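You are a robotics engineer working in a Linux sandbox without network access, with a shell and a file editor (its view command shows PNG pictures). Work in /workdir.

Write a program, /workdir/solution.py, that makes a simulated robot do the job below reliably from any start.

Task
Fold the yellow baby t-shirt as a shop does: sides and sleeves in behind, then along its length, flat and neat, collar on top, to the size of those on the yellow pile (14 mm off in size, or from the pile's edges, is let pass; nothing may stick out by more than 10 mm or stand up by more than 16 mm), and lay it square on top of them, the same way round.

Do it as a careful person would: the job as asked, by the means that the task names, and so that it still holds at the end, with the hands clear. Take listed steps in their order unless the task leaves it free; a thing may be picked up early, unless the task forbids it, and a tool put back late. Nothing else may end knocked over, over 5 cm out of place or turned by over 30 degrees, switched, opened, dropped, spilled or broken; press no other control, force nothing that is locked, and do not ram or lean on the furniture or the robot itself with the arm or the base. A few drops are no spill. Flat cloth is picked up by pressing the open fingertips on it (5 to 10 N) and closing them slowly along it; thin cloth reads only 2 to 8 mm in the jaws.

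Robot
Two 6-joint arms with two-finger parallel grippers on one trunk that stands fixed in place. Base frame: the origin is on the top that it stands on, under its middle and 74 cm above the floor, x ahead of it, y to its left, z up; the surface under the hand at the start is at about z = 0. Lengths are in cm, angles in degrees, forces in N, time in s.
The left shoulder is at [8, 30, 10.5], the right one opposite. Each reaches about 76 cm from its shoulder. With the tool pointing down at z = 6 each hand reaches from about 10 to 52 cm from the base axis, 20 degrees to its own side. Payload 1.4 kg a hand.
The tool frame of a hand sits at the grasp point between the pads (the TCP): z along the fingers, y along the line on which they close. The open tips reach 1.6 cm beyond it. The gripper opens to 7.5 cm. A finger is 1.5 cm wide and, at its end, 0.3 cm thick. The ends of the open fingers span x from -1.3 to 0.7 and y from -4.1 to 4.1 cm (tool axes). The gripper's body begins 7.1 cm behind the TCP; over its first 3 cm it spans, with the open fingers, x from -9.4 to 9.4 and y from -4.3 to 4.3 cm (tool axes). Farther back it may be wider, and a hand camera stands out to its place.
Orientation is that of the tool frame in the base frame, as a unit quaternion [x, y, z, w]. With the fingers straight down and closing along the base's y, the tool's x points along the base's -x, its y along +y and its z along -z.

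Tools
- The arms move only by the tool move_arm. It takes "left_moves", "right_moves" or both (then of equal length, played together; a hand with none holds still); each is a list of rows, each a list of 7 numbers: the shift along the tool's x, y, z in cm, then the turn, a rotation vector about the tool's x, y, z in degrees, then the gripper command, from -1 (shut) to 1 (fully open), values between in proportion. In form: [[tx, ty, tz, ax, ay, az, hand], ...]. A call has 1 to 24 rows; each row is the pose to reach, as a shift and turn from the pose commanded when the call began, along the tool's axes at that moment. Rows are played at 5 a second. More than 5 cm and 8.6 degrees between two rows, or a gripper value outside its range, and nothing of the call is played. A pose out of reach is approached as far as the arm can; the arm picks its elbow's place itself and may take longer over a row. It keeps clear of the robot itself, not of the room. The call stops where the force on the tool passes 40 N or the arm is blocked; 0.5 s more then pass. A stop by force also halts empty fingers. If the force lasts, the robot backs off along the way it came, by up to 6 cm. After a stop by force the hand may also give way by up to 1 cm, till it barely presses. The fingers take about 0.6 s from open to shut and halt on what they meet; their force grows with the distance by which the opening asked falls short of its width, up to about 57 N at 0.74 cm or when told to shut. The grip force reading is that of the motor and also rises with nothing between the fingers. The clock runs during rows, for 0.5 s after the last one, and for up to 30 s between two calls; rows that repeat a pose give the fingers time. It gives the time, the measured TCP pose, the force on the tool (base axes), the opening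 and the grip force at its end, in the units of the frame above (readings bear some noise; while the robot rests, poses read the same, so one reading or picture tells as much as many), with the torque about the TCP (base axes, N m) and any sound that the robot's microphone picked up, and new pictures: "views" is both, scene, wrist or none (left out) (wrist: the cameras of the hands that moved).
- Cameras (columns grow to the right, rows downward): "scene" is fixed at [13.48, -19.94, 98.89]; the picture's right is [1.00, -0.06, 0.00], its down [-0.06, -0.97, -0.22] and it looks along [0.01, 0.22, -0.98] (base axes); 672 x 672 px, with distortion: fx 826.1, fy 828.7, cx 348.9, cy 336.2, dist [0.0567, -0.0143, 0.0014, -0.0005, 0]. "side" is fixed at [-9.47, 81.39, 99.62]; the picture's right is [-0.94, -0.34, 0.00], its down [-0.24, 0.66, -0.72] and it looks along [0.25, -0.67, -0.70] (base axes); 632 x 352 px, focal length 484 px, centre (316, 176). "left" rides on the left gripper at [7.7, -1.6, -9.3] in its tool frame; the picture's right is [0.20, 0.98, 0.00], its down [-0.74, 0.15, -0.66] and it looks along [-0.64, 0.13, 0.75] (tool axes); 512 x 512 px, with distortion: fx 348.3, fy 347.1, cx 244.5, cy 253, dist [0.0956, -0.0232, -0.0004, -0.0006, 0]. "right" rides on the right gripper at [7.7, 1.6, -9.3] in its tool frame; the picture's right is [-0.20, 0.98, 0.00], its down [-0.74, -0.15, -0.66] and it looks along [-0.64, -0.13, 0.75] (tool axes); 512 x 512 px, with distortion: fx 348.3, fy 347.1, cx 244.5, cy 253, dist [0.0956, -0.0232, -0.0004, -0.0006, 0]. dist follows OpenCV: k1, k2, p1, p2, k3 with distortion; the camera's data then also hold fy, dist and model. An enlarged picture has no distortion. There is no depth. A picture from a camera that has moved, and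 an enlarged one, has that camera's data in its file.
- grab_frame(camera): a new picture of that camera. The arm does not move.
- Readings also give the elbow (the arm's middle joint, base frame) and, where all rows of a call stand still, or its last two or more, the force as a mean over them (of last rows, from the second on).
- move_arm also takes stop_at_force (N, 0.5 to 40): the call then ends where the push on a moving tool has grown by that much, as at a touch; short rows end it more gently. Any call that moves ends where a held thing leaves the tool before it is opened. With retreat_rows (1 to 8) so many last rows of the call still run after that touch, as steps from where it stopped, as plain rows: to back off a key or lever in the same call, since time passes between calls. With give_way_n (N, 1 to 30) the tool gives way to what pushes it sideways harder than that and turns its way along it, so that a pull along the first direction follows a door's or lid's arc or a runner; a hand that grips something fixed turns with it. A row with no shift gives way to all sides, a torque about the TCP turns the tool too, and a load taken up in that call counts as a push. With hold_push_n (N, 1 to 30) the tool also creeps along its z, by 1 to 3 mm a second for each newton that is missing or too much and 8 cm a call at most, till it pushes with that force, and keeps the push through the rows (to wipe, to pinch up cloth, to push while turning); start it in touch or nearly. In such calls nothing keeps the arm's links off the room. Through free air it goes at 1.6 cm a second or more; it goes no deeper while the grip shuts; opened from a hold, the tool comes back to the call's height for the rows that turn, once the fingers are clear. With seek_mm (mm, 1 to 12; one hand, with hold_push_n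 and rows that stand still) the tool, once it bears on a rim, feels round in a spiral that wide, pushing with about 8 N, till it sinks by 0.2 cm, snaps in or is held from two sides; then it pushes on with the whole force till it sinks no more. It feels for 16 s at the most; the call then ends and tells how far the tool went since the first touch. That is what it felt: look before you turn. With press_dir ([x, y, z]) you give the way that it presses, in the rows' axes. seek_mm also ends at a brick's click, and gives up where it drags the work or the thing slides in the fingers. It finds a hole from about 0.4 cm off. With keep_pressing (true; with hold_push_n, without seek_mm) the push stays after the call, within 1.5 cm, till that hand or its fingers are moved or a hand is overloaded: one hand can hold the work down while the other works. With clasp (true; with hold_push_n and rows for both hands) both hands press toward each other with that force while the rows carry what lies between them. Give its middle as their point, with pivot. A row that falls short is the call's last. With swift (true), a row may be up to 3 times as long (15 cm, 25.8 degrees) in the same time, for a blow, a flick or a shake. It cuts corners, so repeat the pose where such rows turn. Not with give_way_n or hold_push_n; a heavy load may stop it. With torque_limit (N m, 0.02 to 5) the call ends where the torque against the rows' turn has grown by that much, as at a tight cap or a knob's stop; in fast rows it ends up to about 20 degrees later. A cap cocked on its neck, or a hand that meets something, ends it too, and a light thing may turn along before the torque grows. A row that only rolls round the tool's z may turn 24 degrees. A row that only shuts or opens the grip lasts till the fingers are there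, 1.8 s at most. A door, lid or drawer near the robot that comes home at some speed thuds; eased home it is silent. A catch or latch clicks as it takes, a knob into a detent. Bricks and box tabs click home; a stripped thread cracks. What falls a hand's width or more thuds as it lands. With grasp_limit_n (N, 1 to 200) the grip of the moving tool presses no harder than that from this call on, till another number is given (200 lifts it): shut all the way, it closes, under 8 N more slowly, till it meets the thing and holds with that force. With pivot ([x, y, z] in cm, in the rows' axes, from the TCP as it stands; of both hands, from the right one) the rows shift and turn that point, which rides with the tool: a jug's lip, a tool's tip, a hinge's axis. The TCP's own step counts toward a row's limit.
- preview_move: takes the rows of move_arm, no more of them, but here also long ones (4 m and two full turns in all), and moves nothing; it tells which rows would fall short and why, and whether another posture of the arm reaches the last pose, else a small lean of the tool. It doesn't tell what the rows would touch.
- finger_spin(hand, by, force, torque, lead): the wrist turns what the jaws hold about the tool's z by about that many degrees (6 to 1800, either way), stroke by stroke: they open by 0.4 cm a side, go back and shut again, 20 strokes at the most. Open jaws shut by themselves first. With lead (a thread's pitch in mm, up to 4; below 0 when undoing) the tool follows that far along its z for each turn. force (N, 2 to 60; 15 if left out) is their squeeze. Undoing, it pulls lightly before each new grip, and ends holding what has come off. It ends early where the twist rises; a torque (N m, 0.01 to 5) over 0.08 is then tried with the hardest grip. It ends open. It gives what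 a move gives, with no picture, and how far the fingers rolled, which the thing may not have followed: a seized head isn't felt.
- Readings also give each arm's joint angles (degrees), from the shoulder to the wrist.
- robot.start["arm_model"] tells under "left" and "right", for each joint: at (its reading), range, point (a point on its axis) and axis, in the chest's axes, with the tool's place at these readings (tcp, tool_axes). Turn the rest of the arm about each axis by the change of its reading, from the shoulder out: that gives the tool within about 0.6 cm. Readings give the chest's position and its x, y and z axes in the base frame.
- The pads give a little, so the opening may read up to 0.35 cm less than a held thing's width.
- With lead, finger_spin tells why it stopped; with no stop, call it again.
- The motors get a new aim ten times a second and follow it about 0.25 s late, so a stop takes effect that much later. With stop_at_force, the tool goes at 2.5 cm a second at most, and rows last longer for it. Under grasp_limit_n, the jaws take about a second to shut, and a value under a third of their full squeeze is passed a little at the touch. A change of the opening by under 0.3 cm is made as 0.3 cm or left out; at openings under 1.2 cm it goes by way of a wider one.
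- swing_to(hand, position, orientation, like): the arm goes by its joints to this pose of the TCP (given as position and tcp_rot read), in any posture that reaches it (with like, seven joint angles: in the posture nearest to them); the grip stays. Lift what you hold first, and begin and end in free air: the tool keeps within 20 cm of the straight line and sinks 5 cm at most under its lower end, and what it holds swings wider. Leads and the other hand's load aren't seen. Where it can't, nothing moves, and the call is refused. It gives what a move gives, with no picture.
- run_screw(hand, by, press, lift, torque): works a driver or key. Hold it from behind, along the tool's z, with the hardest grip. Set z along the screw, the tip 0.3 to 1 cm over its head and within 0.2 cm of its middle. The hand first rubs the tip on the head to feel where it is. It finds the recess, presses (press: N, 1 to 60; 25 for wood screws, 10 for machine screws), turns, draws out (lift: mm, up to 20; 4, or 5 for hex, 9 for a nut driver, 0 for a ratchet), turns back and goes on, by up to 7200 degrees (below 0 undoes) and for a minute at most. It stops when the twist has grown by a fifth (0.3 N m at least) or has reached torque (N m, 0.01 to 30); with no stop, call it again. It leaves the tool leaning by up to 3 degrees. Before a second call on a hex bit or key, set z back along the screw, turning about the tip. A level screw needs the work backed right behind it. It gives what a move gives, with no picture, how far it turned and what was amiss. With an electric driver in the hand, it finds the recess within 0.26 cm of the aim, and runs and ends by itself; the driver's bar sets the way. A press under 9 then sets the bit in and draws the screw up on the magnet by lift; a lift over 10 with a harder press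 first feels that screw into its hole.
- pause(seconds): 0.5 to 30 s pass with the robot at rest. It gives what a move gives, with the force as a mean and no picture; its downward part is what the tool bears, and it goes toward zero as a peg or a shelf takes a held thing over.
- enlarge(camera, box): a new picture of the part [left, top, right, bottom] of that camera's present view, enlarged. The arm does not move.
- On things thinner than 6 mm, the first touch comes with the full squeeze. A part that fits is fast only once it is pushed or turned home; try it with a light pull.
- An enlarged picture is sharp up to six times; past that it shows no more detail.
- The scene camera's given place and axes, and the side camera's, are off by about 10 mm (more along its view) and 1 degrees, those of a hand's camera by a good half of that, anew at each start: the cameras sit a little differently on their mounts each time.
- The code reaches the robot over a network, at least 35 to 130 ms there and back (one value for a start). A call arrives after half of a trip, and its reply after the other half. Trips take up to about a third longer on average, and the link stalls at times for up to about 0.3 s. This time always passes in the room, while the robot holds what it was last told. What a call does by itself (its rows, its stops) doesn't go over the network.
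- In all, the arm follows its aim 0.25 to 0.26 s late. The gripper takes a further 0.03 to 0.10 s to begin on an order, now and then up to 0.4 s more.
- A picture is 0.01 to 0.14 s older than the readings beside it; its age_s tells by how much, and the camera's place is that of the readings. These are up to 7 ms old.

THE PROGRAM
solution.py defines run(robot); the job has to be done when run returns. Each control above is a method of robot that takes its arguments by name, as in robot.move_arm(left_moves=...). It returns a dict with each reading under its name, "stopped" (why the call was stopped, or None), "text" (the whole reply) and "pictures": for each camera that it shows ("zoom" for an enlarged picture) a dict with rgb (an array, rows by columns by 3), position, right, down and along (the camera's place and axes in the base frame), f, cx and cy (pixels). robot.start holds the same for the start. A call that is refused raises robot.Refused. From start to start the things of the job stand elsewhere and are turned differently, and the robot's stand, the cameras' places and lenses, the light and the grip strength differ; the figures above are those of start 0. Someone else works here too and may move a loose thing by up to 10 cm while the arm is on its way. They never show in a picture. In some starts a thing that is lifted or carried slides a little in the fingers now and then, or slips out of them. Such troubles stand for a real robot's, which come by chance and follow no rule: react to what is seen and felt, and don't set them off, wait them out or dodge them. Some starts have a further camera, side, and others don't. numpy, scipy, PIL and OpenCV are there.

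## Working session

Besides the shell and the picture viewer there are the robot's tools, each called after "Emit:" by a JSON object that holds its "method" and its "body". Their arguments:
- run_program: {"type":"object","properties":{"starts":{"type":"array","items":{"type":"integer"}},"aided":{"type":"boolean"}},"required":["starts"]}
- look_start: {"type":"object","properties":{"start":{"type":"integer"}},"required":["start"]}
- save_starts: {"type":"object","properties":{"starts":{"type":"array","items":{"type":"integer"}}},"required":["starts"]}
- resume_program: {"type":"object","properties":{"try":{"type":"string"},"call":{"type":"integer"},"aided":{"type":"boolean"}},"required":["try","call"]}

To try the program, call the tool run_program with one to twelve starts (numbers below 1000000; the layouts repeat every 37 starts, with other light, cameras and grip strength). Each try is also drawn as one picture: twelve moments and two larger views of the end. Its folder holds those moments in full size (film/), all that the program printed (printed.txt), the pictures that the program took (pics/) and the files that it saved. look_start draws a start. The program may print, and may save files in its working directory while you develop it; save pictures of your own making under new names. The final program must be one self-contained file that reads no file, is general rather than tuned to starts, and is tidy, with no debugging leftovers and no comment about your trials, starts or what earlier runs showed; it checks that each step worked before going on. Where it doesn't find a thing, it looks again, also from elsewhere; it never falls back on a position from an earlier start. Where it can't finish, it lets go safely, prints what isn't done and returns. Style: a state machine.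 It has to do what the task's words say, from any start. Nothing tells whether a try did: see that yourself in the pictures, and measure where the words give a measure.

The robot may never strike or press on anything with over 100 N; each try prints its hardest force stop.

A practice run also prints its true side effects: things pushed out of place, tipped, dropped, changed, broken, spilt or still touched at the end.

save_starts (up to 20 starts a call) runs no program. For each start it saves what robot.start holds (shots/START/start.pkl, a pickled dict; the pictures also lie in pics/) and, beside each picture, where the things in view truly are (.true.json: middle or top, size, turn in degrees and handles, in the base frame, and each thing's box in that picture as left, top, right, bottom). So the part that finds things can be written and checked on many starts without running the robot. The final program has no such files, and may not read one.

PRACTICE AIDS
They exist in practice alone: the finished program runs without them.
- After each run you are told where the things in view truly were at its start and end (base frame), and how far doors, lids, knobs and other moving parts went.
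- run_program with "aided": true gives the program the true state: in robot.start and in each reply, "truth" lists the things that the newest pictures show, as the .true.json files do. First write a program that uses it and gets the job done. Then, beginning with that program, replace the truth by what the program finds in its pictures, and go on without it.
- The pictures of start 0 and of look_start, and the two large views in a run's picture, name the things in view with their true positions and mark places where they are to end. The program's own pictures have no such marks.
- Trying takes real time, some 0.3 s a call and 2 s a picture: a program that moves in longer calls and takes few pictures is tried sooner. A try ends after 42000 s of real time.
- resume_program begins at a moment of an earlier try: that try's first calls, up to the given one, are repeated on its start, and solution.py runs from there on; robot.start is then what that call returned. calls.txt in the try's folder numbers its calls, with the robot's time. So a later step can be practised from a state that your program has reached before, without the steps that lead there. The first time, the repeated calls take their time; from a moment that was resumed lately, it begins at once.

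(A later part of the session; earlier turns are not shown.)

```bash
cd /workdir && cat src/hands.py; cat dev/j.py; cat tmp/stub.py; cat solution.py
```

```text
from vision import *

# ---------------------------------------------------------------- handling cloth

STEADY = (1, 1, 1)
EMPTY = .1
HOVER, PRESS = 2.2, -.8
WIDE = 7.5
PARK = np.array([15, 50, 14])
DIAMOND = np.array([[1, 0, 0], [0, 1, 0], [-1, 0, 0], [0, -1, 0]])


class Grip:
    """Where a hand takes the cloth: a point on its edge, the way into it, how deep, and the fingers' lean that way."""

    def __init__(self, point, inward, bite=2, opening=4, lean=0):
        self.point, self.inward, self.opening = np.array(point), np.array(inward), opening
        self.jaws, self.sweep, self.lean = bearing(inward), self.inward * opening / 4, self.inward * lean
        self.held = self.point + self.inward * bite
        self.shut = self.held - self.sweep

    def approach(self, hover=HOVER):
        """Stops high above the cloth, twice just over it for a look and a correction, and pressing on it."""
        over = Stop(at(self.shut, hover), self.jaws, TOUCH, self.lean, 14)
        return [Stop(at(self.shut, 8), self.jaws), over, over,
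                Stop(at(self.shut, PRESS), self.jaws, TOUCH, self.lean, 6)]


def arc(start, end, jaws, rise, rest, swing=0, tilt=0, lean=0, roll=0):
    """Stops that carry a held edge over in a bow."""
    middle, way, radius = (start + end) / 2, unit(end - start), distance(start, end) / 2
    return [Stop(at(middle - way * radius * np.cos(np.pi * share) + swing * np.sin(np.pi * share),
                    .4 + (rest - .4) * share + rise * radius * np.sin(np.pi * share)),
                 jaws + roll * share, STEADY, lean - way * tilt * share, speed=14) for share in (.2, .4, .6, .8, 1)]


def leaving(stop, way):
    """Two stops that lead opened fingers off the cloth."""
    return [Stop(stop.tip + at(way, .3 * np.linalg.norm(way)), stop.jaws, STEADY, stop.lean, speed=10),
            Stop(stop.tip + at(1.7 * way, 6), stop.jaws, HOLD, .7 * stop.lean)]


def side_grips(shape, frame, along, bite, opening):
    """Grips on both side edges, turned a little so that the wrists keep clear of each other."""
    return {h: Grip(shape.edge(frame.point(0, along), frame.side(h) * frame.left),
                    heading(bearing(-frame.side(h) * frame.left) + 12 * SIDE[h]), bite, opening, 8) for h in HANDS}


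class Hands(Motion):
    """Looking, pinching and pressing."""

    def __init__(self, robot):
        super().__init__(robot)
        self.calibration = Calibration(robot.start["pictures"]["scene"])
        self.mount = {h: np.zeros(3) for h in HANDS}

    def park(self):
        """Both arms out to their sides, clear of the scene camera's view."""
        places = {h: PARK * [1, SIDE[h], 1] for h in HANDS}
        paths = {h: [Stop(at(self.aim[h], max(self.aim[h][2], 13)), self.aim[h][3] + 90, LOOSE, self.aim[h][4:] / 2),
                     Stop(places[h])] for h in HANDS if distance(self.aim[h][:3], places[h]) > 2}
        if paths:
            self.go(paths)

    def scene(self):
        view = self.calibration.view(self.robot.grab_frame(camera="scene")["pictures"]["scene"])
        for hand in HANDS:
            view.blank_balls(self.balls(hand, self.aim[hand])[6:], RADII[6:] + .5)
        return view

    def wrist(self, hand):
        """The view of a hand's camera after the last move, set right by the fingertips in it."""
        view = View(self.reading.get("pictures", {}).get(hand) or self.robot.grab_frame(camera=hand)["pictures"][hand])
        error = mount_error(view, np.array(self.reading[hand + "_position"]),
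                            Rotation.from_quat(self.reading[hand + "_tcp_rot"]), self.opening(hand))
        if error is not None:
            self.mount[hand] = error
        return view.moved(np.r_[self.mount[hand] @ view.axes, 0, 0, 0])

    def overlook(self, point):
        """The view of the nearer hand's camera from straight above a point."""
        hand, plans = "left" if point[1] > 0 else "right", []
        for turn in (90, -90, 130, -130):
            way = heading(self.arm[hand].radial(point) + turn)
            plan = self.plan({hand: [Stop(at(point - 3 * way, 18), bearing(way) + 90, STEADY, 34 * way - 10 * heading(self.arm[hand].radial(point)))]})
            downward = -tool_rotation(plan.nodes[hand][-1, 3:])[0].apply([-.64, 0, .75])[2]
            plans.append((plan.cost + 500 * (1 - downward), turn, plan))
        self.play(min(plans)[2], opening=WIDE, views="wrist")
        return self.wrist(hand)

    def offset(self, hand, shape):
        """How far the cloth near a hovering hand lies from where the scene picture had it."""
        view, tip = self.wrist(hand).blank(self.pile, PILE_HALF + 1.5, PILE_HEIGHT + .5), self.tip(hand)
        doubt = 2 if shape.map.view.sees(tip + DIAMOND * 4) else 3
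        _, shift, fit = register(view, tip, shape, 8, doubt)
        self.log('REG', hand, shift.round(1), round(fit, 2))
        return -shift if fit > .8 and np.linalg.norm(shift) < doubt else np.zeros(2)

    def confirm(self, shape):
        """Make sure that the cloth still lies where it was seen."""
        now = Map([self.scene()], shape.map.height)
        probes = shape.outline[shape.seen], shape.outward[shape.seen]
        inside, outside = (look_up(now.labels, probes[0] + depth * probes[1]) for depth in (-1.5, 1.5))
        before = look_up(shape.map.labels, probes[0] + 1.5 * probes[1])
        if np.mean((inside == TABLE) | ((outside == CLOTH) & (before == TABLE))) > .12:
            raise Trouble("the shirt has been moved")

    def plan_grips(self, paths, grips, pressing):
        """Plan with the hands where their jaws will shut, then set them back by the sweep until they press."""
        plan = self.plan(paths)
        for hand, grip in grips.items():
            plan.nodes[hand][1:plan.marks[pressing] + 1, :2] -= grip.sweep
        return plan

    def take(self, paths, grips, shape, thin=True):
        """Pinch at the paths' fourth stop and return the rest; thin cloth is first checked with the wrist cameras."""
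        self.play(self.plan_grips(paths, grips, 3), 1, opening=max(g.opening for g in grips.values()),
                  views="wrist" if thin else "none")
        self.confirm(shape)
        shifts = {h: at(self.offset(h, shape) + self.aim[h][:2] - self.tip(h)[:2], 0) if thin else 0 for h in grips}
        plan = self.plan_grips({h: [stop.shifted(shifts[h]) for stop in paths[h][2:]] for h in grips}, grips, 1)
        self.play(plan, 1)
        self.pinch(grips)
        return plan

    def pinch(self, grips):
        """Close pressing fingers along the cloth; where they stay empty, reach a little farther in."""
        for attempt in range(3):
            if attempt:
                self.shift({h: (0, 0, 0) for h in grips}, opening=max(g.opening for g in grips.values()))
                self.shift({h: at(.4 * g.inward - g.sweep, 3) for h, g in grips.items()}, rows=2)
                self.shift({h: at(.4 * g.inward, -3.1) for h, g in grips.items()}, rows=3)
            self.shift({h: at(g.sweep, 0) for h, g in grips.items()}, rows=2, opening=0, over=2)
            grips = {h: g for h, g in grips.items() if self.opening(h) < EMPTY}
            if not grips:
                return
        raise Trouble("the fingers do not get hold of the cloth")

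    def let_go(self, plan, opening=2):
        """Carry on to the last stop but two, open the fingers there, and lead them away."""
        self.play(plan, -3)
        self.shift({h: (0, 0, 0) for h in plan.nodes}, opening=opening)
        self.play(plan)

    def drag(self, way, height, turn=0):
        """Press open fingertips on something and draw it along, with the hand and jaws' line that suit best."""
        plans, start, shares = [], way[0], np.linspace(0, 1, len(way))
        for hand in (h for h in HANDS if distance(self.arm[h].base, start) < 55):
            for jaws in self.arm[hand].radial(np.mean(way, 0)) - turn / 2 + np.array([90, 45, 0, -45]):
                plans.append(self.plan({hand: [
                    Stop(at(start, height + 8), jaws), Stop(at(start, height + 4), jaws, TOUCH, speed=14),
                    *(Stop(at(point, height), jaws + turn * share, TOUCH, speed=8) for point, share in zip(way, shares)),
                    Stop(at(way[-1], height + 8), jaws + turn, HOLD)]}))
        if not plans:
            raise Trouble("something lies out of reach")
        self.play(min(plans, key=lambda plan: plan.cost), opening=WIDE)

    def dab(self, frame, spots, floor, opening):
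        """Press two fingertips down at each of some places given in a frame."""
        middle = frame.point(*np.mean(spots, 0))
        hand, jaws = min(HANDS, key=lambda h: abs(distance(self.arm[h].base, middle) - 30)), frame.angle + 90
        path = [Stop(at(frame.point(*spots[0]), floor + 8), jaws)]
        for spot in spots:
            path += [Stop(at(frame.point(*spot), floor + height), jaws, HOLD, speed=speed)
                     for height, speed in ((4.5, 22), (0, 10), (-.05, 1), (4.5, 22))]
        self.go({hand: path}, opening=opening)
"""dev harness round src/job.py"""
import sys,os,time,pickle,traceback; sys.path[:0]=['/workdir/src','/workdir/dev']
from job import *
import job,hands,vision
from h import variant,startno,Proxy,A
class DJ(Job):
    def __init__(s,robot,state=None):
        s.f=open('log.txt','w',buffering=1); s.t0=time.time(); s.n=0; s.keep=[]
        if not state: Job.__init__(s,Proxy(robot)); return
        s.robot=Proxy(robot); d=pickle.load(open(state if state[0]=='/' else '/workdir/runs/'+state+'.pkl','rb')); s.robot.calls=d.pop('calls'); s.robot.truth=d.pop('truth'); s.__dict__.update(d)
    def log(s,*a): print(*a,file=s.f)
    def save(s,name):
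        d={k:v for k,v in s.__dict__.items() if k not in('f','robot','t0','keep','watch')}; d['reading']={k:v for k,v in s.reading.items() if k!='pictures'}
        pickle.dump(dict(d,calls=s.robot.calls,truth=s.robot.truth),open(name+'.pkl','wb'))
    def plan(s,paths):
        t=time.process_time(); p=super().plan(paths); s.last=p; return p
    def play(s,plan,*a,**k):
        if plan.done==0: s.log(f'  plan cost={plan.cost:.0f} clash={plan.clash:.1f}')
        super().play(plan,*a,**k)
    def send(s,nodes,**k):
        try: super().send(nodes,**k)
        finally:
            s.log(f"  #{s.robot.calls} t={s.reading['time_s']:.0f} w={time.time()-s.t0:.0f}",*[f"|{h[0]} {s.tip(h).round(1)} d={(s.tip(h)-s.aim[h][:3]).round(1)} {s.aim[h][3:].round()} o={s.opening(h)} f={s.reading[h+'_force'][2]}" for h in nodes])
    def rejoined(s,nodes): s.log('DETOUR',[l[:150] for l in s.reading['text'].split('\n') if 'reach' in l]); return super().rejoined(nodes)
    def pinch(s,grips):
        c=s.robot.calls
        try: super().pinch(grips)
        finally: s.log('PINCH calls',s.robot.calls-c,*[(h[0],s.opening(h)) for h in grips])
    def offset(s,h,shape):
        o=super().offset(h,shape); s.log('OFFSET',h,o.round(2)); return o*getattr(s,'trust',1)
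    def things(s): t=s.robot.truth; return [] if not t else t['things'] if isinstance(t,dict) else t
    def find_pile(s,**k):
        super().find_pile(**k); P=[x for x in s.things() if x['name'].startswith('folded')]; s.log('PILE',s.pile.origin.round(1),round(s.pile.angle%360),*[(x['centre'],x['yaw']+90) for x in P if x['centre'][2]>4])
    def find_shirt(s,*a,**k):
        sh=super().find_shirt(*a,**k); s.n+=1; v=sh.map.view; c=s.place.point(0,17) if s.place else sh.centre; s.picture(f'p{s.n:02d}',v,Frame(*((c,0) if sh.area>400 or not s.open_sides==[] or s.shape is None or sh.map.height<1 else (sh.centre,0))),26 if sh.map.height<1 else 15,sh.map.height,sh)
        x=[x for x in s.things() if x['name'].startswith('yellow baby')]; s.log('SHIRT',s.n,round(sh.area),*[f"top={t['top_z']} z={t['centre'][2]} open={t['lies_open']}" for t in x]); return sh
    def picture(s,name,v,F,half,z,sh=None,n=420):
        U,L=np.meshgrid(np.linspace(half,-half,n),np.linspace(half,-half,n),indexing='ij'); im=cv2.remap(v.rgb,v.pixels(np.dstack([F.point(L,U),np.full(U.shape,z)])).astype(np.float32),None,cv2.INTER_CUBIC)
        if sh is not None:
            for l in ((half-F.local(sh.outline[::4]))*n/2/half).astype(int): cv2.circle(im,tuple(int(x) for x in l),0,(255,0,0),-1)
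        cv2.imwrite(name+'.jpg',im[...,::-1])
    def stacked(s,name):
        s.park(); s.n+=1; s.picture(f'p{s.n:02d}',s.scene(),Frame(s.pile.origin,0),15,7.6)
        T=s.things(); x=[x for x in T if x['name'].startswith('yellow baby')]; P=[p for p in T if p['name'].startswith('folded') and p['centre'][2]>4]
        F=Frame(P[0]['centre'][:2],P[0]['yaw']+90) if P else s.pile
        if x: s.log('NOTE',name,'top',x[0]['top_z'],'mid',F.local(x[0]['centre'][:2]).round(1),'neck',F.local(x[0]['neck'][:2]).round(1),'corners',[(*F.local(c[:2]).round(1).tolist(),c[2]) for c in x[0]['corners']],'pile',F.origin,F.angle)
    def check_stack(s): s.stacked('laid'); s.n+=1; s.side(f'p{s.n:02d}',at(s.pile.origin,5),14); return super().check_stack()
    def put_back(s):
        s.stacked('back'); s.n+=1; s.side(f'p{s.n:02d}',at(s.pile.origin,5),14); return super().put_back()
    def recal(s): s.park(); s.calibration=Calibration(s.robot.grab_frame(camera='scene')['pictures']['scene'])
    def side(s,name,c,half=25):
        try: v=View(s.robot.grab_frame(camera='side')['pictures']['side'])
        except Exception: return
        m=v.pixels(A(c,float)); r=min(170,half*v.lens[0,0]/distance(c,v.position)); m=np.clip(m,r,A(v.rgb.shape[1::-1])-r)
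        cv2.imwrite(name+'.jpg',cv2.resize(s.robot.enlarge(camera='side',box=[int(x) for x in(*(m-r),*(m+r))])['pictures']['zoom']['rgb'],(500,500))[...,::-1])
    def drive(s,first='survey',until=None,limit=30):
        state=getattr(s,first); errs=0
        for k in range(limit):
            name=s.name=state.__name__; s.log('STATE',name,'call',s.robot.calls); s.save(f'{name}_{s.robot.calls}')
            if name==until: break
            try: state=state()
            except Trouble as e:
                s.log('TROUBLE',e); print('TROUBLE',name,str(e)[:80]); errs+=1
                if errs>2: break
                try: s.shift({h:(0,0,0) for h in HANDS},opening=4)
                except Trouble: pass
            if state is None: break
    watch={}; name=""
    def snap(s,hands,half=16):
        c=np.mean([s.tip(h) for h in hands],0); s.n+=1
        if len(hands)==1:
            h=next(iter(hands)); cv2.imwrite(f'p{s.n:02d}.jpg',s.robot.grab_frame(camera=h)['pictures'][h]['rgb'][...,::-1]); s.n+=1
        s.side(f'p{s.n:02d}',[c[0],c[1],max(c[2]-6,2)],half)
    def let_go(s,plan,opening=2):
        W=s.watch.get(s.name,())
        for i in W:
            if 0<=i<len(plan.marks)-3: s.play(plan,i); s.snap(plan.nodes)
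        s.play(plan,-3)
        if -3 in W: s.snap(plan.nodes)
        s.shift({h:(0,0,0) for h in plan.nodes},opening=opening)
        if -2 in W: s.snap(plan.nodes)
        s.play(plan)
        if -1 in W: s.snap(plan.nodes)
    def rest(s):
        try: s.go({h:[Stop((40,30*SIDE[h],16),90,HOLD,(0,0))] for h in HANDS})
        except Trouble: pass
import sys; sys.path.insert(0,'/workdir/dev')
from j import *
def run(robot):
    b=DJ(robot)
    try: b.drive(limit=45); b.save(f'end_{b.robot.calls}')
    except Exception: b.log(traceback.format_exc()); print('CRASH')
    b.rest()
import sys; sys.path.insert(0,'/workdir/dev')
from j import *
def run(robot):
    b=DJ(robot,'087_start28/fetch_pile_107'); b.n=0; b.watch=dict(stack=(7,9,12,-3))
    try: b.drive('turn_packet',until='put_back',limit=12); b.stacked('end')
    except Exception: b.log(traceback.format_exc()); print('CRASH')
    b.rest()
```

```bash
cd /workdir && cat src/vision.py
```

```text
from motion import *

# ---------------------------------------------------------------- pictures

UNSEEN, TABLE, CLOTH, OTHER_THING, GREY = range(5)
FINGER_POINT = np.array([.6, .15, 1.6])
CLOTH_HEIGHT = .4


def colour_labels(rgb):
    """Sort pixels by their hue, with the wood of the table as the colour reference."""
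    smooth = cv2.GaussianBlur(rgb.astype(np.float32), (0, 0), 1)
    red, green, blue = np.log(smooth + 4).transpose(2, 0, 1)
    cold, warm = green - red, green - blue
    dim = smooth.max(2) < .42 * np.percentile(smooth.max(2), 75)
    off_wood = cold + .45 * warm + .075
    wood = ~dim & (cold < -.1) & (warm > .1) & (warm < .55) & (np.abs(off_wood) < .13)
    wood_warm = .3
    if wood.mean() > .05:
        off_wood, wood_warm = off_wood - np.median(off_wood[wood]), np.median(warm[wood])
    labels = np.full(cold.shape, OTHER_THING, np.uint8)
    labels[(warm > .05) & (off_wood > -.08) & ((off_wood < .065) | (cold < -.14))] = TABLE
    labels[(np.hypot(cold, warm) < .13) | dim] = GREY
    labels[(warm > .37 + wood_warm / 2) & (off_wood > .1) & (cold < -.06) & (smooth.max(2) > 30)] = CLOTH
    return labels


class View:
    """A picture with its camera."""

    def __init__(self, picture):
        self.rgb, self.position = picture["rgb"], np.array(picture["position"], float)
        self.axes = np.array([picture["right"], picture["down"], picture["along"]], float)
        self.lens = np.array([[picture["f"], 0, picture["cx"]], [0, picture.get("fy", picture["f"]), picture["cy"]],
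                              [0, 0, 1]], float)
        self.dist = np.array(picture.get("dist", np.zeros(5)), float)
        self.labels = colour_labels(self.rgb)

    def moved(self, change, pivot=None):
        """The view with its camera shifted (cm) and turned (degrees) about a point."""
        other, turn = copy.copy(self), Rotation.from_rotvec(change[3:], degrees=True)
        pivot = self.position if pivot is None else pivot
        other.position, other.axes = pivot + turn.apply(self.position - pivot) + change[:3], turn.apply(self.axes)
        return other

    def blank(self, frame, half, height):
        """Leave out what a box standing on the table covers in the picture."""
        steps = np.linspace(-1, 1, 9)
        across, along, up = (a.ravel() for a in np.meshgrid(steps * half[0], steps * half[1], (0, height)))
        points = np.c_[frame.point(across, along), up]
        points = points[(points - self.position) @ self.axes[2] > 2]
        if len(points):
            hull = cv2.convexHull(np.clip(self.pixels(points), -2000, 2000).astype(np.int32))
            cv2.fillConvexPoly(self.labels, hull, GREY)
        return self

    def blank_balls(self, centres, radii):
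        for centre, radius in zip(centres, radii):
            depth = (centre - self.position) @ self.axes[2]
            if depth > radius:
                cv2.circle(self.labels, np.clip(self.pixels(centre), -5000, 5000).astype(int).tolist(),
                           int(self.lens[0, 0] * radius / depth), GREY, -1)

    def sees(self, points):
        pixels = self.pixels(points)
        return np.all((pixels > 0) & (pixels < self.rgb.shape[1::-1]))

    def pixels(self, points):
        local = (points - self.position) @ self.axes.T
        flat = local[..., :2] / np.maximum(local[..., 2:], 1e-3)
        square = np.minimum((flat ** 2).sum(-1, keepdims=True), 2)
        flat = flat * (1 + self.dist[0] * square + self.dist[1] * square ** 2)
        return flat * np.diag(self.lens)[:2] + self.lens[:2, 2]

    def rays(self, pixels):
        flat = cv2.undistortPoints(np.array(pixels, float).reshape(-1, 1, 2), self.lens, self.dist)[:, 0]
        return np.c_[flat, np.ones(len(flat))]

    def ground(self, rays, height):
        """Where rays meet a level plane."""
        rays = rays @ self.axes
        return self.position[:2] + rays[:, :2] * (height - self.position[2]) / np.minimum(rays[:, 2:], -.05)


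def footprint():
    """Points and outward normals on the outlines of the robot's pole foot and arm plates."""
    marks = [(*at(5.2 * way - [.1, 0], .6), *way) for way in heading(np.arange(-110, 111, 10))]
    for sign in (1, -1):
        for end in (9.96, -9.96):
            marks += [(6 + x, sign * 30 + end, .2, 0, np.sign(end)) for x in np.linspace(-2.5, 2.5, 9)]
            marks += [(6 + 3.4 * x, sign * 30 + share * end, .2, x, 0)
                      for x in (1, -1) for share in np.linspace(.55, .9, 6)]
    marks = np.array(marks)
    return marks[:, :3], np.c_[marks[:, 3:], np.zeros(len(marks))]


class Calibration:
    """The scene camera's true place, told by where the robot's own feet show in its picture."""

    def __init__(self, picture):
        given = View(picture)
        grey = ndimage.binary_closing(given.labels == GREY, iterations=4, border_value=1)
        self.gap = np.where(grey, .5 - ndimage.distance_transform_edt(grey), ndimage.distance_transform_edt(~grey) - .5)
        marks, normals = footprint()
        shifts = np.stack(np.meshgrid(*[np.arange(-6, 6.1, .3)] * 2, [0]), -1).reshape(-1, 1, 3)

        def on_edge(view, points):
            return (self.gaps(view, points + .8 * normals) > 0) & (self.gaps(view, points - .8 * normals) < 0)

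        self.change = np.r_[shifts[np.argmax(on_edge(given, marks - shifts).sum(1)), 0], 0, 0, 0]
        for _ in range(3):
            shown = marks[on_edge(given.moved(self.change), marks)]
            self.change = optimize.least_squares(lambda change: np.r_[
                np.arcsinh(self.gaps(given.moved(change), shown)) / 2, change / [1.2, 1.2, 3, 1.2, 1.2, 1.2]],
                self.change).x

    def gaps(self, view, points):
        """Pixels from the edge of something grey, below zero on it."""
        pixels = np.moveaxis(view.pixels(points)[..., ::-1], -1, 0)
        return ndimage.map_coordinates(self.gap, pixels, order=1)

    def view(self, picture):
        return View(picture).moved(self.change)


def fingertip_pixel(view, expected):
    """The point of the dark finger that reaches up into a wrist picture near the expected pixel."""
    left, top = np.maximum(np.round(expected).astype(int) - [45, 45], 0)
    patch = cv2.GaussianBlur(view.rgb[top:top + 130, left:left + 90].max(2), (0, 0), 1)
    dark = patch < (np.percentile(patch[:40], 30) + np.percentile(patch[90:], 15)) / 2
    parts = ndimage.label(dark)[0]
    rows, columns = np.nonzero(parts == np.argmax(np.bincount(parts[-1], minlength=2)[1:]) + 1)
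    if len(rows) < 400 or rows.min() < 3:
        return None
    return np.array([left + columns[rows <= rows.min() + 2].mean(), top + rows.min()])


def mount_error(view, position, rotation, opening):
    """How far a wrist camera sits from its given place, in its own axes, told by the fingertips."""
    tips = position + rotation.apply((FINGER_POINT + [0, opening / 2, 0]) * [[1, 1, 1], [1, -1, 1]])
    seen = [fingertip_pixel(view, pixel) for pixel in view.pixels(tips)]
    if any(pixel is None for pixel in seen):
        return None
    fit = optimize.least_squares(lambda shift: np.r_[
        (view.pixels(tips - shift @ view.axes) - seen).ravel() / 2, shift / .6], np.zeros(3))
    return fit.x if fit.cost < 15 else None


# ---------------------------------------------------------------- the table from above

CELL = .2
GRID = np.stack(np.meshgrid(np.arange(-8, 64, CELL), np.arange(-68, 68, CELL), indexing="ij"), -1)


def cells(points):
    return np.moveaxis((np.asarray(points)[..., :2] - GRID[0, 0]) / CELL, -1, 0)


def look_up(grid, points, order=0):
    return ndimage.map_coordinates(grid, cells(points), order=order, mode="nearest")


def disc(radius):
    return cv2.getStructuringElement(cv2.MORPH_ELLIPSE, (2 * round(radius / CELL) + 1,) * 2)


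def grown(mask, radius):
    return cv2.dilate(mask.astype(np.uint8), disc(radius)) > 0


def shrunk(mask, radius):
    return ~grown(~mask, radius)


class Map:
    """Labels and colours on a level plane; each view fills in what is still hidden."""

    def __init__(self, views, height=CLOTH_HEIGHT):
        self.height, self.labels = height, np.full(GRID.shape[:2], UNSEEN, np.uint8)
        self.rgb, self.view = np.zeros((*GRID.shape[:2], 3), np.uint8), views[0]
        for view in views:
            self.add(view)

    def add(self, view):
        points = np.dstack([GRID, np.full(GRID.shape[:2], self.height)])
        pixels = view.pixels(points).astype(np.float32)
        labels = cv2.remap(view.labels, pixels, None, cv2.INTER_NEAREST)
        labels[np.linalg.norm(GRID - view.position[:2], axis=-1) > 2.2 * (view.position[2] - self.height)] = UNSEEN
        hidden = grown(shrunk(np.isin(self.labels, (UNSEEN, GREY)), 2.5), 3)
        fill = (self.labels == UNSEEN) | (hidden & ~np.isin(labels, (UNSEEN, GREY)))
        self.labels[fill] = labels[fill]
        self.rgb[fill] = cv2.remap(view.rgb, pixels, None, cv2.INTER_LINEAR)[fill]

    def far_edge(self):
        """How far ahead the table is seen to end; endless where the picture ends first."""
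        middle = self.labels[:, np.abs(GRID[0, :, 1]) < 20]
        seen, top = (middle != UNSEEN).mean(1), np.isin(middle, (TABLE, CLOTH)).mean(1)
        beyond = (GRID[:, 0, 0] > 35) & (seen > .2) & (top < .3 * seen)
        return GRID[np.argmax(beyond), 0, 0] if beyond.any() else np.inf

    def shapes(self):
        """The pieces of yellow cloth, largest first; a print on them counts as cloth."""
        cloth = grown(shrunk(self.labels == CLOTH, .2), .2)
        plain = grown(shrunk((self.labels == TABLE) & ~grown(cloth, .2), .4), .6)
        if not cloth.any():
            return []
        plain |= self.rgb.max(2) < .6 * np.median(self.rgb.max(2)[cloth])
        parts, count = ndimage.label(~plain & ~cloth)
        small = np.bincount(parts.ravel()) * CELL ** 2 < 70
        prints = small[parts] & shrunk(grown(cloth, 4), 4)
        parts, count = ndimage.label(ndimage.binary_fill_holes(cloth | grown(shrunk(prints, .2), .4) & ~plain))
        areas = np.bincount(parts.ravel()) * CELL ** 2
        return [Shape(parts == i, self) for i in np.argsort(-areas[1:]) + 1 if areas[i] > 60]


class Shape:
    """One piece of cloth on a map."""

    def __init__(self, mask, table):
        self.mask, self.map = mask, table
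        self.area, self.centre = mask.sum() * CELL ** 2, GRID[mask].mean(0)
        self.gap = cv2.GaussianBlur(CELL * np.where(mask, .5 - ndimage.distance_transform_edt(mask),
                                                    ndimage.distance_transform_edt(~mask) - .5), (0, 0), 1)
        contour = max(cv2.findContours(mask.astype(np.uint8), cv2.RETR_EXTERNAL, cv2.CHAIN_APPROX_NONE)[0], key=len)
        ring = ndimage.gaussian_filter1d(GRID[contour[:, 0, 1], contour[:, 0, 0]], 1.5, axis=0, mode="wrap")
        along = np.r_[0, np.cumsum(np.linalg.norm(np.diff(ring, axis=0), axis=1))]
        ring = np.array([np.interp(np.arange(0, along[-1], .25), along, column) for column in ring.T]).T
        tangent = bearing(np.roll(ring, -2, 0) - np.roll(ring, 2, 0))
        self.outward = heading(tangent - 90)
        self.outline = ring + CELL / 2 * self.outward
        self.hidden = grown(shrunk(np.isin(table.labels, (UNSEEN, GREY)) & ~mask, .6), 1.2)
        self.seen = ~look_up(self.hidden, self.outline)

    def gaps(self, points):
        """Distance outside the outline; below zero inside."""
        return look_up(self.gap, points, 1)

    def farthest(self, direction):
        return self.outline[np.argmax(self.outline @ direction)]

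    def edge(self, start, direction):
        """Where a line from inside leaves the cloth."""
        line = start + np.arange(0, 30, .05)[:, None] * direction
        inside = np.flatnonzero(self.gaps(line) < 0)
        return line[inside[-1] if len(inside) else 0]

    def reach(self, frame, sign, low, high):
        """How far out the cloth goes to one side of a frame, between two places along it."""
        across, along = frame.local(self.outline).T
        return (sign * across[(along > low) & (along < high)]).max(initial=0)

    def top(self):
        """The top of a stack, without the sides that the camera sees below it."""
        eye = self.map.view.position
        foot = GRID + (eye[:2] - GRID) * (self.map.height - 1) / (eye[2] - 1)
        mask = self.mask & look_up(self.mask | self.hidden, foot)
        return Shape(mask, self.map) if mask.sum() > .3 * self.mask.sum() else self

    def print_frame(self):
        """Where the print shows, and which way is up by it: the duck sits above blue waves."""
        red, green, blue = np.log(self.map.rgb + 4.).transpose(2, 0, 1)
        spots = shrunk(self.mask, .4) & (green > np.median(green[self.mask]) - .5)
        pale = spots & (green - blue < .45 * np.median((green - blue)[self.mask]))
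        white = shrunk(pale & (green > np.median(green[self.mask]) + .08), .2)
        waves = pale & (green < np.median(green[self.mask]) + .05) & (red - green < .04) & ~grown(white, .6)
        if white.sum() * CELL ** 2 < .5:
            return None
        centre = GRID[white].mean(0)
        below = GRID[waves].mean(0) if waves.sum() * CELL ** 2 > .3 else self.centre
        return Frame(centre, bearing(centre - below))

    def straight_run(self, start, step, longest=10):
        """How far the outline goes on straight from one of its points."""
        points = np.take(self.outline, start + step * np.arange(2, 4 * longest + 1), axis=0, mode="wrap")
        for count in range(4, len(points)):
            if np.abs((points[:count] - points[0]) @ heading(bearing(points[count] - points[0]) + 90)).max() > .5:
                break
        return (count + 2) / 4

    def cuffs(self):
        """Corners with a stitch line along a short end and a long straight side: (score, corner, end, side)."""
        ring, shade = self.outline, np.log(self.map.rgb[..., :2].sum(2) + 10.)
        bend = wrap(bearing(np.roll(ring, -6, 0) - ring) - bearing(ring - np.roll(ring, 6, 0)))
        found = []
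        for i in np.flatnonzero((bend == ndimage.maximum_filter1d(bend, 11, mode="wrap")) & (bend > 40) & self.seen):
            for step in (1, -1):
                end, side = (unit(ring[(i + far) % len(ring)] - ring[(i + near) % len(ring)])
                             for near, far in ((2 * step, 9 * step), (-2 * step, -14 * step)))
                inward = heading(bearing(end) + 90 * step)
                depths, runs = np.meshgrid(np.arange(.5, 2.6, .1), np.arange(.4, 2.2, .2))
                valley = 0
                for skew in (-.25, 0, .25):
                    spots = (ring[(i + 2 * step) % len(ring)] + runs[..., None] * end
                             + (depths + skew * (runs - 1.3))[..., None] * inward)
                    profile = look_up(shade, spots, 1)
                    dips = np.minimum(profile[:, :-8], profile[:, 8:]) - profile[:, 4:-4]
                    valley = max(valley, np.percentile(dips, 25, axis=0).max())
                score = ((.2 + min(valley / .06, 1)) * (min(self.straight_run(i, -step), 8) / 8) ** 2
                         * (1 if self.straight_run(i, step) < 9 else .3) * (1 if abs(end @ side) < .6 else .3))
                found.append((score, ring[i], end, side))
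        return found

    def both_cuffs(self, frame):
        """The likeliest cuff far out on each side of a frame, its left one first."""
        found, pair = self.cuffs(), []
        for sign in (1, -1):
            widest = (sign * frame.local(self.outline)[:, 0]).max()
            pair.append(max(found, key=lambda c: (c[0] + .1) * np.exp((sign * frame.local(c[1])[0] - widest) / 4)))
        return pair


# ---------------------------------------------------------------- fitting outlines

class Pattern:
    """A symmetric outline, from named edges of its left half that run from the hem to the collar."""

    def __init__(self, *edges):
        points, normals, names = [], [], []
        for name, start, end in edges:
            count = max(2, round(distance(start, end) / .8))
            points += list(np.linspace(start, end, 2 * count + 1)[1::2])
            normals += [heading(bearing(np.subtract(end, start)) - 90)] * count
            names += [name] * count
        self.points, self.normals = (np.vstack([half, np.multiply(half, [-1, 1])]) for half in (points, normals))
        self.names = np.array(names * 2)

    def misses(self, shape, frame):
        """How far each point of the pattern lies outside the cloth."""
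        return shape.gaps(frame.point(*self.points.T))

    def fit(self, shape, angles=np.arange(0, 360, 10), trusted=None, side=0):
        """The frame in which the pattern, or its trusted edges, best matches the cloth."""
        use = np.isin(self.names, trusted or self.names) & (side * self.points[:, 0] >= -5)
        points, normals = self.points[use], self.normals[use]
        shifts = np.stack(np.meshgrid(*[np.arange(-12, 12.1, 1.2)] * 2), -1).reshape(-1, 1, 2)
        trials = []
        for angle in angles:
            frame = Frame(shape.centre, angle)
            frame = Frame(frame.point(*-self.points.mean(0)), angle)
            outer, inner = (frame.point(*(points + depth * normals)[::2].T) + shifts for depth in (1, -1))
            miss = np.abs(look_up(shape.gap, outer) - 1) + np.abs(look_up(shape.gap, inner) + 1)
            cost = np.where(look_up(shape.hidden, outer), 2, np.minimum(miss, 4)).mean(1)
            trials.append((cost.min(), *(frame.origin + shifts[np.argmin(cost), 0]), angle))

        def misses(pose):
            spots = Frame(pose[:2], pose[2]).point(*points.T)
            return np.r_[np.where(look_up(shape.hidden, spots), .6, shape.gaps(spots)), (pose - guess) / 30]

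        fits = []
        for _, *guess in sorted(trials)[:3]:
            pose = np.array(guess)
            for scale in (1, .4):
                fit = optimize.least_squares(misses, pose, loss="cauchy", f_scale=scale, x_scale=[1, 1, 4])
                pose = fit.x
            fits.append((fit.cost, *pose))
        _, x, y, angle = min(fits)
        return Frame((x, y), angle)

    def share(self, shape, frame, names=None, side=0, within=1.3):
        """The share of the visible points of some edges that lie on the outline."""
        use = np.isin(self.names, names or self.names) & (side * self.points[:, 0] >= 0)
        use &= ~look_up(shape.hidden, frame.point(*self.points.T))
        return np.mean(np.abs(self.misses(shape, frame)[use]) < within) if use.any() else 0


def register(view, tip, shape, reach, search):
    """Lay a wrist view over a shape: the corrected view, its shift at the fingertips, and how well it fits."""
    height = shape.map.height
    cloth = ndimage.binary_fill_holes(cv2.morphologyEx((view.labels == CLOTH).astype(np.uint8), cv2.MORPH_OPEN,
                                                       np.ones((5, 5), np.uint8)))
    bare = cv2.erode(((view.labels != GREY) & ~cloth).astype(np.uint8), np.ones((7, 7), np.uint8)) > 0
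    edge = cloth & ~ndimage.binary_erosion(cloth, border_value=1) & ndimage.binary_dilation(bare, iterations=7)
    lattice = np.zeros_like(cloth)
    lattice[4::9, 4::9] = True

    def rays_of(mask, every=1):
        pixels = np.argwhere(mask)[::every, ::-1]
        rays = view.rays(pixels) if len(pixels) else np.zeros((0, 3))
        return rays[np.linalg.norm(view.ground(rays, height) - tip[:2], axis=1) < reach]

    edges, inside, outside = rays_of(edge, 3), rays_of(cloth & lattice), rays_of(bare & lattice)
    if len(edges) < 20:
        return view, np.zeros(2), 0
    shifts = np.stack(np.meshgrid(*[np.arange(-search, search + .1, .5)] * 2), -1).reshape(-1, 1, 2)
    cost = .01 * (shifts[:, 0] ** 2).sum(1) / search
    for rays, low, high, sign in ((edges, -1.5, 1.5, 1), (inside, 0, 1.5, 1), (outside, -1.5, 0, 1)):
        if len(rays):
            spots = view.ground(rays, height) + shifts
            miss = np.abs(np.clip(look_up(shape.gap, spots), low, high))
            cost = cost + np.where(look_up(shape.hidden, spots), .4 * (low < 0 < high), miss).mean(1)
    change = np.r_[shifts[np.argmin(cost), 0], 0, 0, 0, 0]
    guess, spread = change.copy(), np.array([1, 1, .4, 3, 3, 3])
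    edges = edges[~look_up(shape.hidden, view.moved(change, tip).ground(edges, height))]
    if len(edges) < 20:
        return view, np.zeros(2), 0
    weights = np.sqrt(40 / len(edges))

    def misses(change):
        return shape.gaps(view.moved(change, tip).ground(edges, height))

    for scale in (.8, .3):
        change = optimize.least_squares(lambda c: np.r_[
            weights * np.sign(misses(c)) * np.sqrt(np.log1p((misses(c) / scale) ** 2)), (c - guess) / spread],
            change, x_scale=spread).x
    return view.moved(change, tip), change[:2], np.mean(np.abs(misses(change)) < .4)
```

```bash
cd /workdir && ls runs | tail -20; ls runs/087_start28 runs/089*; cat runs/089*/log.txt; diff tmp/job_twohand.py src/job.py
```

```text
082_start27
082_start29
082_start31
082_start33
082_start36
082_start4
083_start26
084_start26
085_start20
086_start20
086_start21
086_start22
086_start23
086_start25
086_start27
086_start28
086_start30
087_start28
088_start28
089_start28
runs/087_start28:
calls.txt
fetch_pile_107.pkl
fetch_pile_112.pkl
fetch_pile_116.pkl
fetch_pile_120.pkl
fetch_pile_124.pkl
fetch_pile_128.pkl
fetch_pile_132.pkl
fetch_pile_136.pkl
film
film.png
fold_length_56.pkl
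fold_length_72.pkl
log.txt
p01.jpg
p02.jpg
p03.jpg
p04.jpg
p05.jpg
p06.jpg
p07.jpg
p08.jpg
pics
press_99.pkl
printed.txt
solution.py
turn_packet_105.pkl

runs/089_start28:
calls.txt
check_stack_133.pkl
film
film.png
log.txt
p01.jpg
p02.jpg
p03.jpg
p04.jpg
p05.jpg
p06.jpg
p07.jpg
p08.jpg
p09.jpg
p10.jpg
p11.jpg
p12.jpg
pics
printed.txt
put_back_142.pkl
smooth_137.pkl
solution.py
stack_113.pkl
turn_packet_107.pkl
turn_packet_110.pkl
STATE turn_packet call 107
SHIRT 1 296 top=3.3 z=1.0 open=0.34
NOTE K [18.3 18.3] -9
  plan cost=1 clash=-1.6
  #110 t=250 w=62 |r [30.3  2.7  7.7] d=[ 0.3 -0.3 -0.5] [170.   0.   0.] o=7.5 f=-2.6
STATE turn_packet call 110
  plan cost=2 clash=-1.7
  #112 t=257 w=69 |r [ 15.1 -50.1  13.7] d=[ 0.1 -0.1 -0.3] [ 9.  9. -2.] o=7.5 f=-0.6
SHIRT 2 299 top=2.9 z=1.0 open=0.33
NOTE K [18.3 18.6] 136
STATE stack call 113
SHIRT 3 299 top=2.9 z=1.0 open=0.33
NOTE K [18.3 18.7] 136
  plan cost=152 clash=-1.1
  #115 t=263 w=79 |l [35.1 11.5  2. ] d=[-0.1  1.4 -1.8] [-44.  -3.  -4.] o=5.46 f=0.5
  plan cost=151 clash=-1.1
  #117 t=265 w=95 |l [35.1 11.2  0.1] d=[-0.1  1.1  0.9] [-44.  -3.  -4.] o=5.46 f=16.3
  #118 t=266 w=106 |l [33.5  9.7  0.4] d=[-0.7  0.6  1.2] [-44.  -3.  -4.] o=0.22 f=15.5
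PINCH calls 1 ('l', 0.22)
  #120 t=275 w=177 |l [24.6 38.  22.7] d=[-0.1  0.9 -2. ] [-11.  34.  38.] o=0.2 f=0.5
  #124 t=277 w=207 |l [23.7 33.6 19. ] d=[-0.   1.4 -1.9] [ 4. 26. 14.] o=0.2 f=-0.8
  #128 t=281 w=244 |l [22.1 25.8  6.9] d=[-0.1  1.6 -0.8] [-11.  10.  30.] o=0.2 f=10.2
  #132 t=282 w=265 |l [22.1 26.4  7.4] d=[-0.1  2.3 -0.3] [-11.  10.  30.] o=2.44 f=10.9
  #133 t=284 w=280 |l [21.5 22.2 11.9] d=[-0.1  1.4 -1.8] [-11.  24.  13.] o=2.49 f=-0.2
STATE check_stack call 133
  plan cost=0 clash=-1.8
  #134 t=288 w=297 |l [15.3 51.3 12.3] d=[ 0.3  1.3 -1.7] [66.  1. 10.] o=2.49 f=2.2
NOTE laid top 12.4 mid [ 5.8 -0.5] neck [ 8.7 -5.9] corners [(5.6, -10.9, 2.9), (-6.0, 1.6, 9.9), (7.6, 7.9, 6.5), (17.0, -2.1, 3.4)] pile [25.2 32.3] 170.0
STATE smooth call 137
  plan cost=2 clash=-1.4
DETOUR ["left hand out of reach, approached as far as the arm can: row 6 (row 6: the arm would meet the robot's body; short by 0.6 cm and 1.0 degrees)"]
  #142 t=310 w=485 |l [20.6 34.9  8.7] d=[ 0.9 -0.2 -1.8] [-11.   0.   0.] o=7.48 f=-2.0
STATE put_back call 142
  plan cost=0 clash=-1.7
  #143 t=313 w=488 |l [15.9 49.9 11.7] d=[ 0.9 -0.1 -2.3] [66.  9.  2.] o=7.48 f=-0.8
NOTE end top 10.0 mid [7.2 0.7] neck [ 9.2 -5.8] corners [(6.4, -10.8, 2.2), (-6.3, 8.2, 7.3), (8.8, 9.2, 4.1), (17.9, -1.5, 2.2)] pile [25.1 32.5] 171.0
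  plan cost=1 clash=-1.7
  #145 t=316 w=491 |l [41.  29.6 15.1] d=[ 1.  -0.4 -0.9] [ 0. 14.  0.] o=7.48 f=-2.4 |r [ 40.  -29.8  16.1] d=[0.  0.2 0.1] [ 0. 14.  0.] o=7.5 f=-5.1
24c24,25
< STATION, BESIDE_PILE = np.array([28, 22]), np.array([33, -2])
---
> STATION, BESIDE_PILE = np.array([28, 22]), np.array([30, 3])
> GRIP_ALONG, SIGNS, SAG = 1, (1, -1), 2
264c265
<         """Slide the folded shirt to where both hands can take it, its collar away from that of the pile."""
---
>         """Slide the folded shirt to beside the pile, the same way round."""
266c267
<         goal = Frame(BESIDE_PILE * [1, np.sign(self.home.origin[1])], self.pile.angle - wrap(self.pile.angle, 180) + 180)
---
>         goal = Frame(BESIDE_PILE * [1, np.sign(self.home.origin[1])], self.pile.angle)
268,270c269,271
<         if abs(turn) < 20 and distance(packet.origin, goal.origin) < 3:
<             return self.fetch_pile
<         turn = np.clip(1.1 * turn, -110, 110)
---
>         if abs(turn) < 50 and distance(packet.origin, goal.origin) < 5:
>             return self.stack
>         turn = np.clip(1.1 * turn, -150, 150)
275,282c276,290
<     def fetch_pile(self):
<         """Slide the pile to where both hands reach it."""
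<         self.find_pile()
<         station = STATION * [1, np.sign(self.home.origin[1])]
<         if distance(self.pile.origin, station) < 2.5:
<             return self.stack
<         self.move_pile(station)
<         return self.fetch_pile
---
>     def stacking_path(self, packet, half, sign):
>         """The grip in the middle of one side, and the stops that turn the folded shirt over onto the pile."""
>         grip = Grip(self.shape.edge(packet.point(0, GRIP_ALONG), sign * packet.left), -sign * packet.left, 3, 5.5, 5)
>         pile, drop, turn = self.pile, 2 * half[0] - 1.5, wrap(self.pile.angle - packet.angle)
>         lift = [(packet, half[0] - 1.5 - drop * (1 - np.cos(angle)), 1 + drop * np.sin(angle), lean, 12)
>                 for angle, lean in zip(np.radians([8, 30, 60]), (0, 0, 20))]
>         high, first = PILE_HEIGHT + drop + 2, half[0] - 1.5 - SAG
>         carry = [(packet, -half[0] - SAG, high, LEAN, 14), (pile, first, high, LEAN, 12), (pile, first, high - .1, LEAN, .15)]
>         lay = [(pile, first - (first + half[0] - 1.5) * np.sin(angle), PILE_HEIGHT + 1.7 + (drop - 2.5) * np.cos(angle),
>                 LEAN, 7) for angle in np.radians([0, 22, 45, 68, 90])]
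>         path = grip.approach(3.8) + [
>             Stop(at(frame.point(sign * across, GRIP_ALONG), height), grip.jaws + turn * (frame is pile),
>                  LEVEL if frame is pile else STEADY, sign * lean * frame.left, speed)
>             for frame, across, height, lean, speed in lift + carry + lay]
>         return grip, path + leaving(path[-1], -2 * sign * pile.left)
285c293
<         """Lift the folded shirt by its shoulders and hem together, and lay it face up on the pile."""
---
>         """Lift the folded shirt by one side and lay it face up on the pile."""
287,303c295,298
<         goal, level = self.pile.shifted(0, 0, 180), half[1] - COLLAR_BEYOND
<         grips, paths, drop = side_grips(self.shape, packet, level, 2.8, 5), {}, level + half[1]
<         lift = [(packet, level - drop * (1 - np.cos(angle)), 1.5 + drop * np.sin(angle), np.degrees(angle), 12)
<                 for angle in np.radians([30, 60])]
<         lay = [(goal, half[1] - .8 - (drop - .8) * np.sin(angle), PILE_HEIGHT + .8 + (drop - .8) * np.cos(angle) + .9 * np.sin(angle),
<                 90 + np.degrees(angle), 7) for angle in np.radians([0, 22, 45, 68, 90])]
<         high = PILE_HEIGHT + drop + 3
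<         carry = [(packet, level - drop, high, 90, 12), (goal, half[1] - .8, high, 90, 12), (goal, half[1] - .8, high - .1, 90, .15)]
<         for hand, grip in grips.items():
<             across = packet.local(grip.shut)[0]
<             inward = -np.sign(across) * packet.left
<             paths[hand] = grip.approach(3.8) + [Stop(at(grip.shut, 2), grip.jaws, STEADY, 35 * inward, 8)] + [
<                 Stop(at(frame.point(across, along), height),
<                      bearing(inward) + wrap(frame.angle - packet.angle) - np.sign(across) * roll, STEADY,
<                      -np.sign(across) * LEAN * frame.left, speed) for frame, along, height, roll, speed in lift + carry + lay]
<             paths[hand] += leaving(paths[hand][-1], 2 * np.sign(across) * goal.left)
<         self.let_go(self.take(paths, grips, self.shape, thin=False), 2.5)
---
>         hand = "left" if self.pile.origin[1] > 0 else "right"
>         ways = [self.stacking_path(packet, half, sign) for sign in SIGNS]
>         grip, path = min(ways, key=lambda way: self.plan({hand: way[1]}).cost)
>         self.let_go(self.take({hand: path}, {hand: grip}, self.shape, thin=False), 2.5)
```

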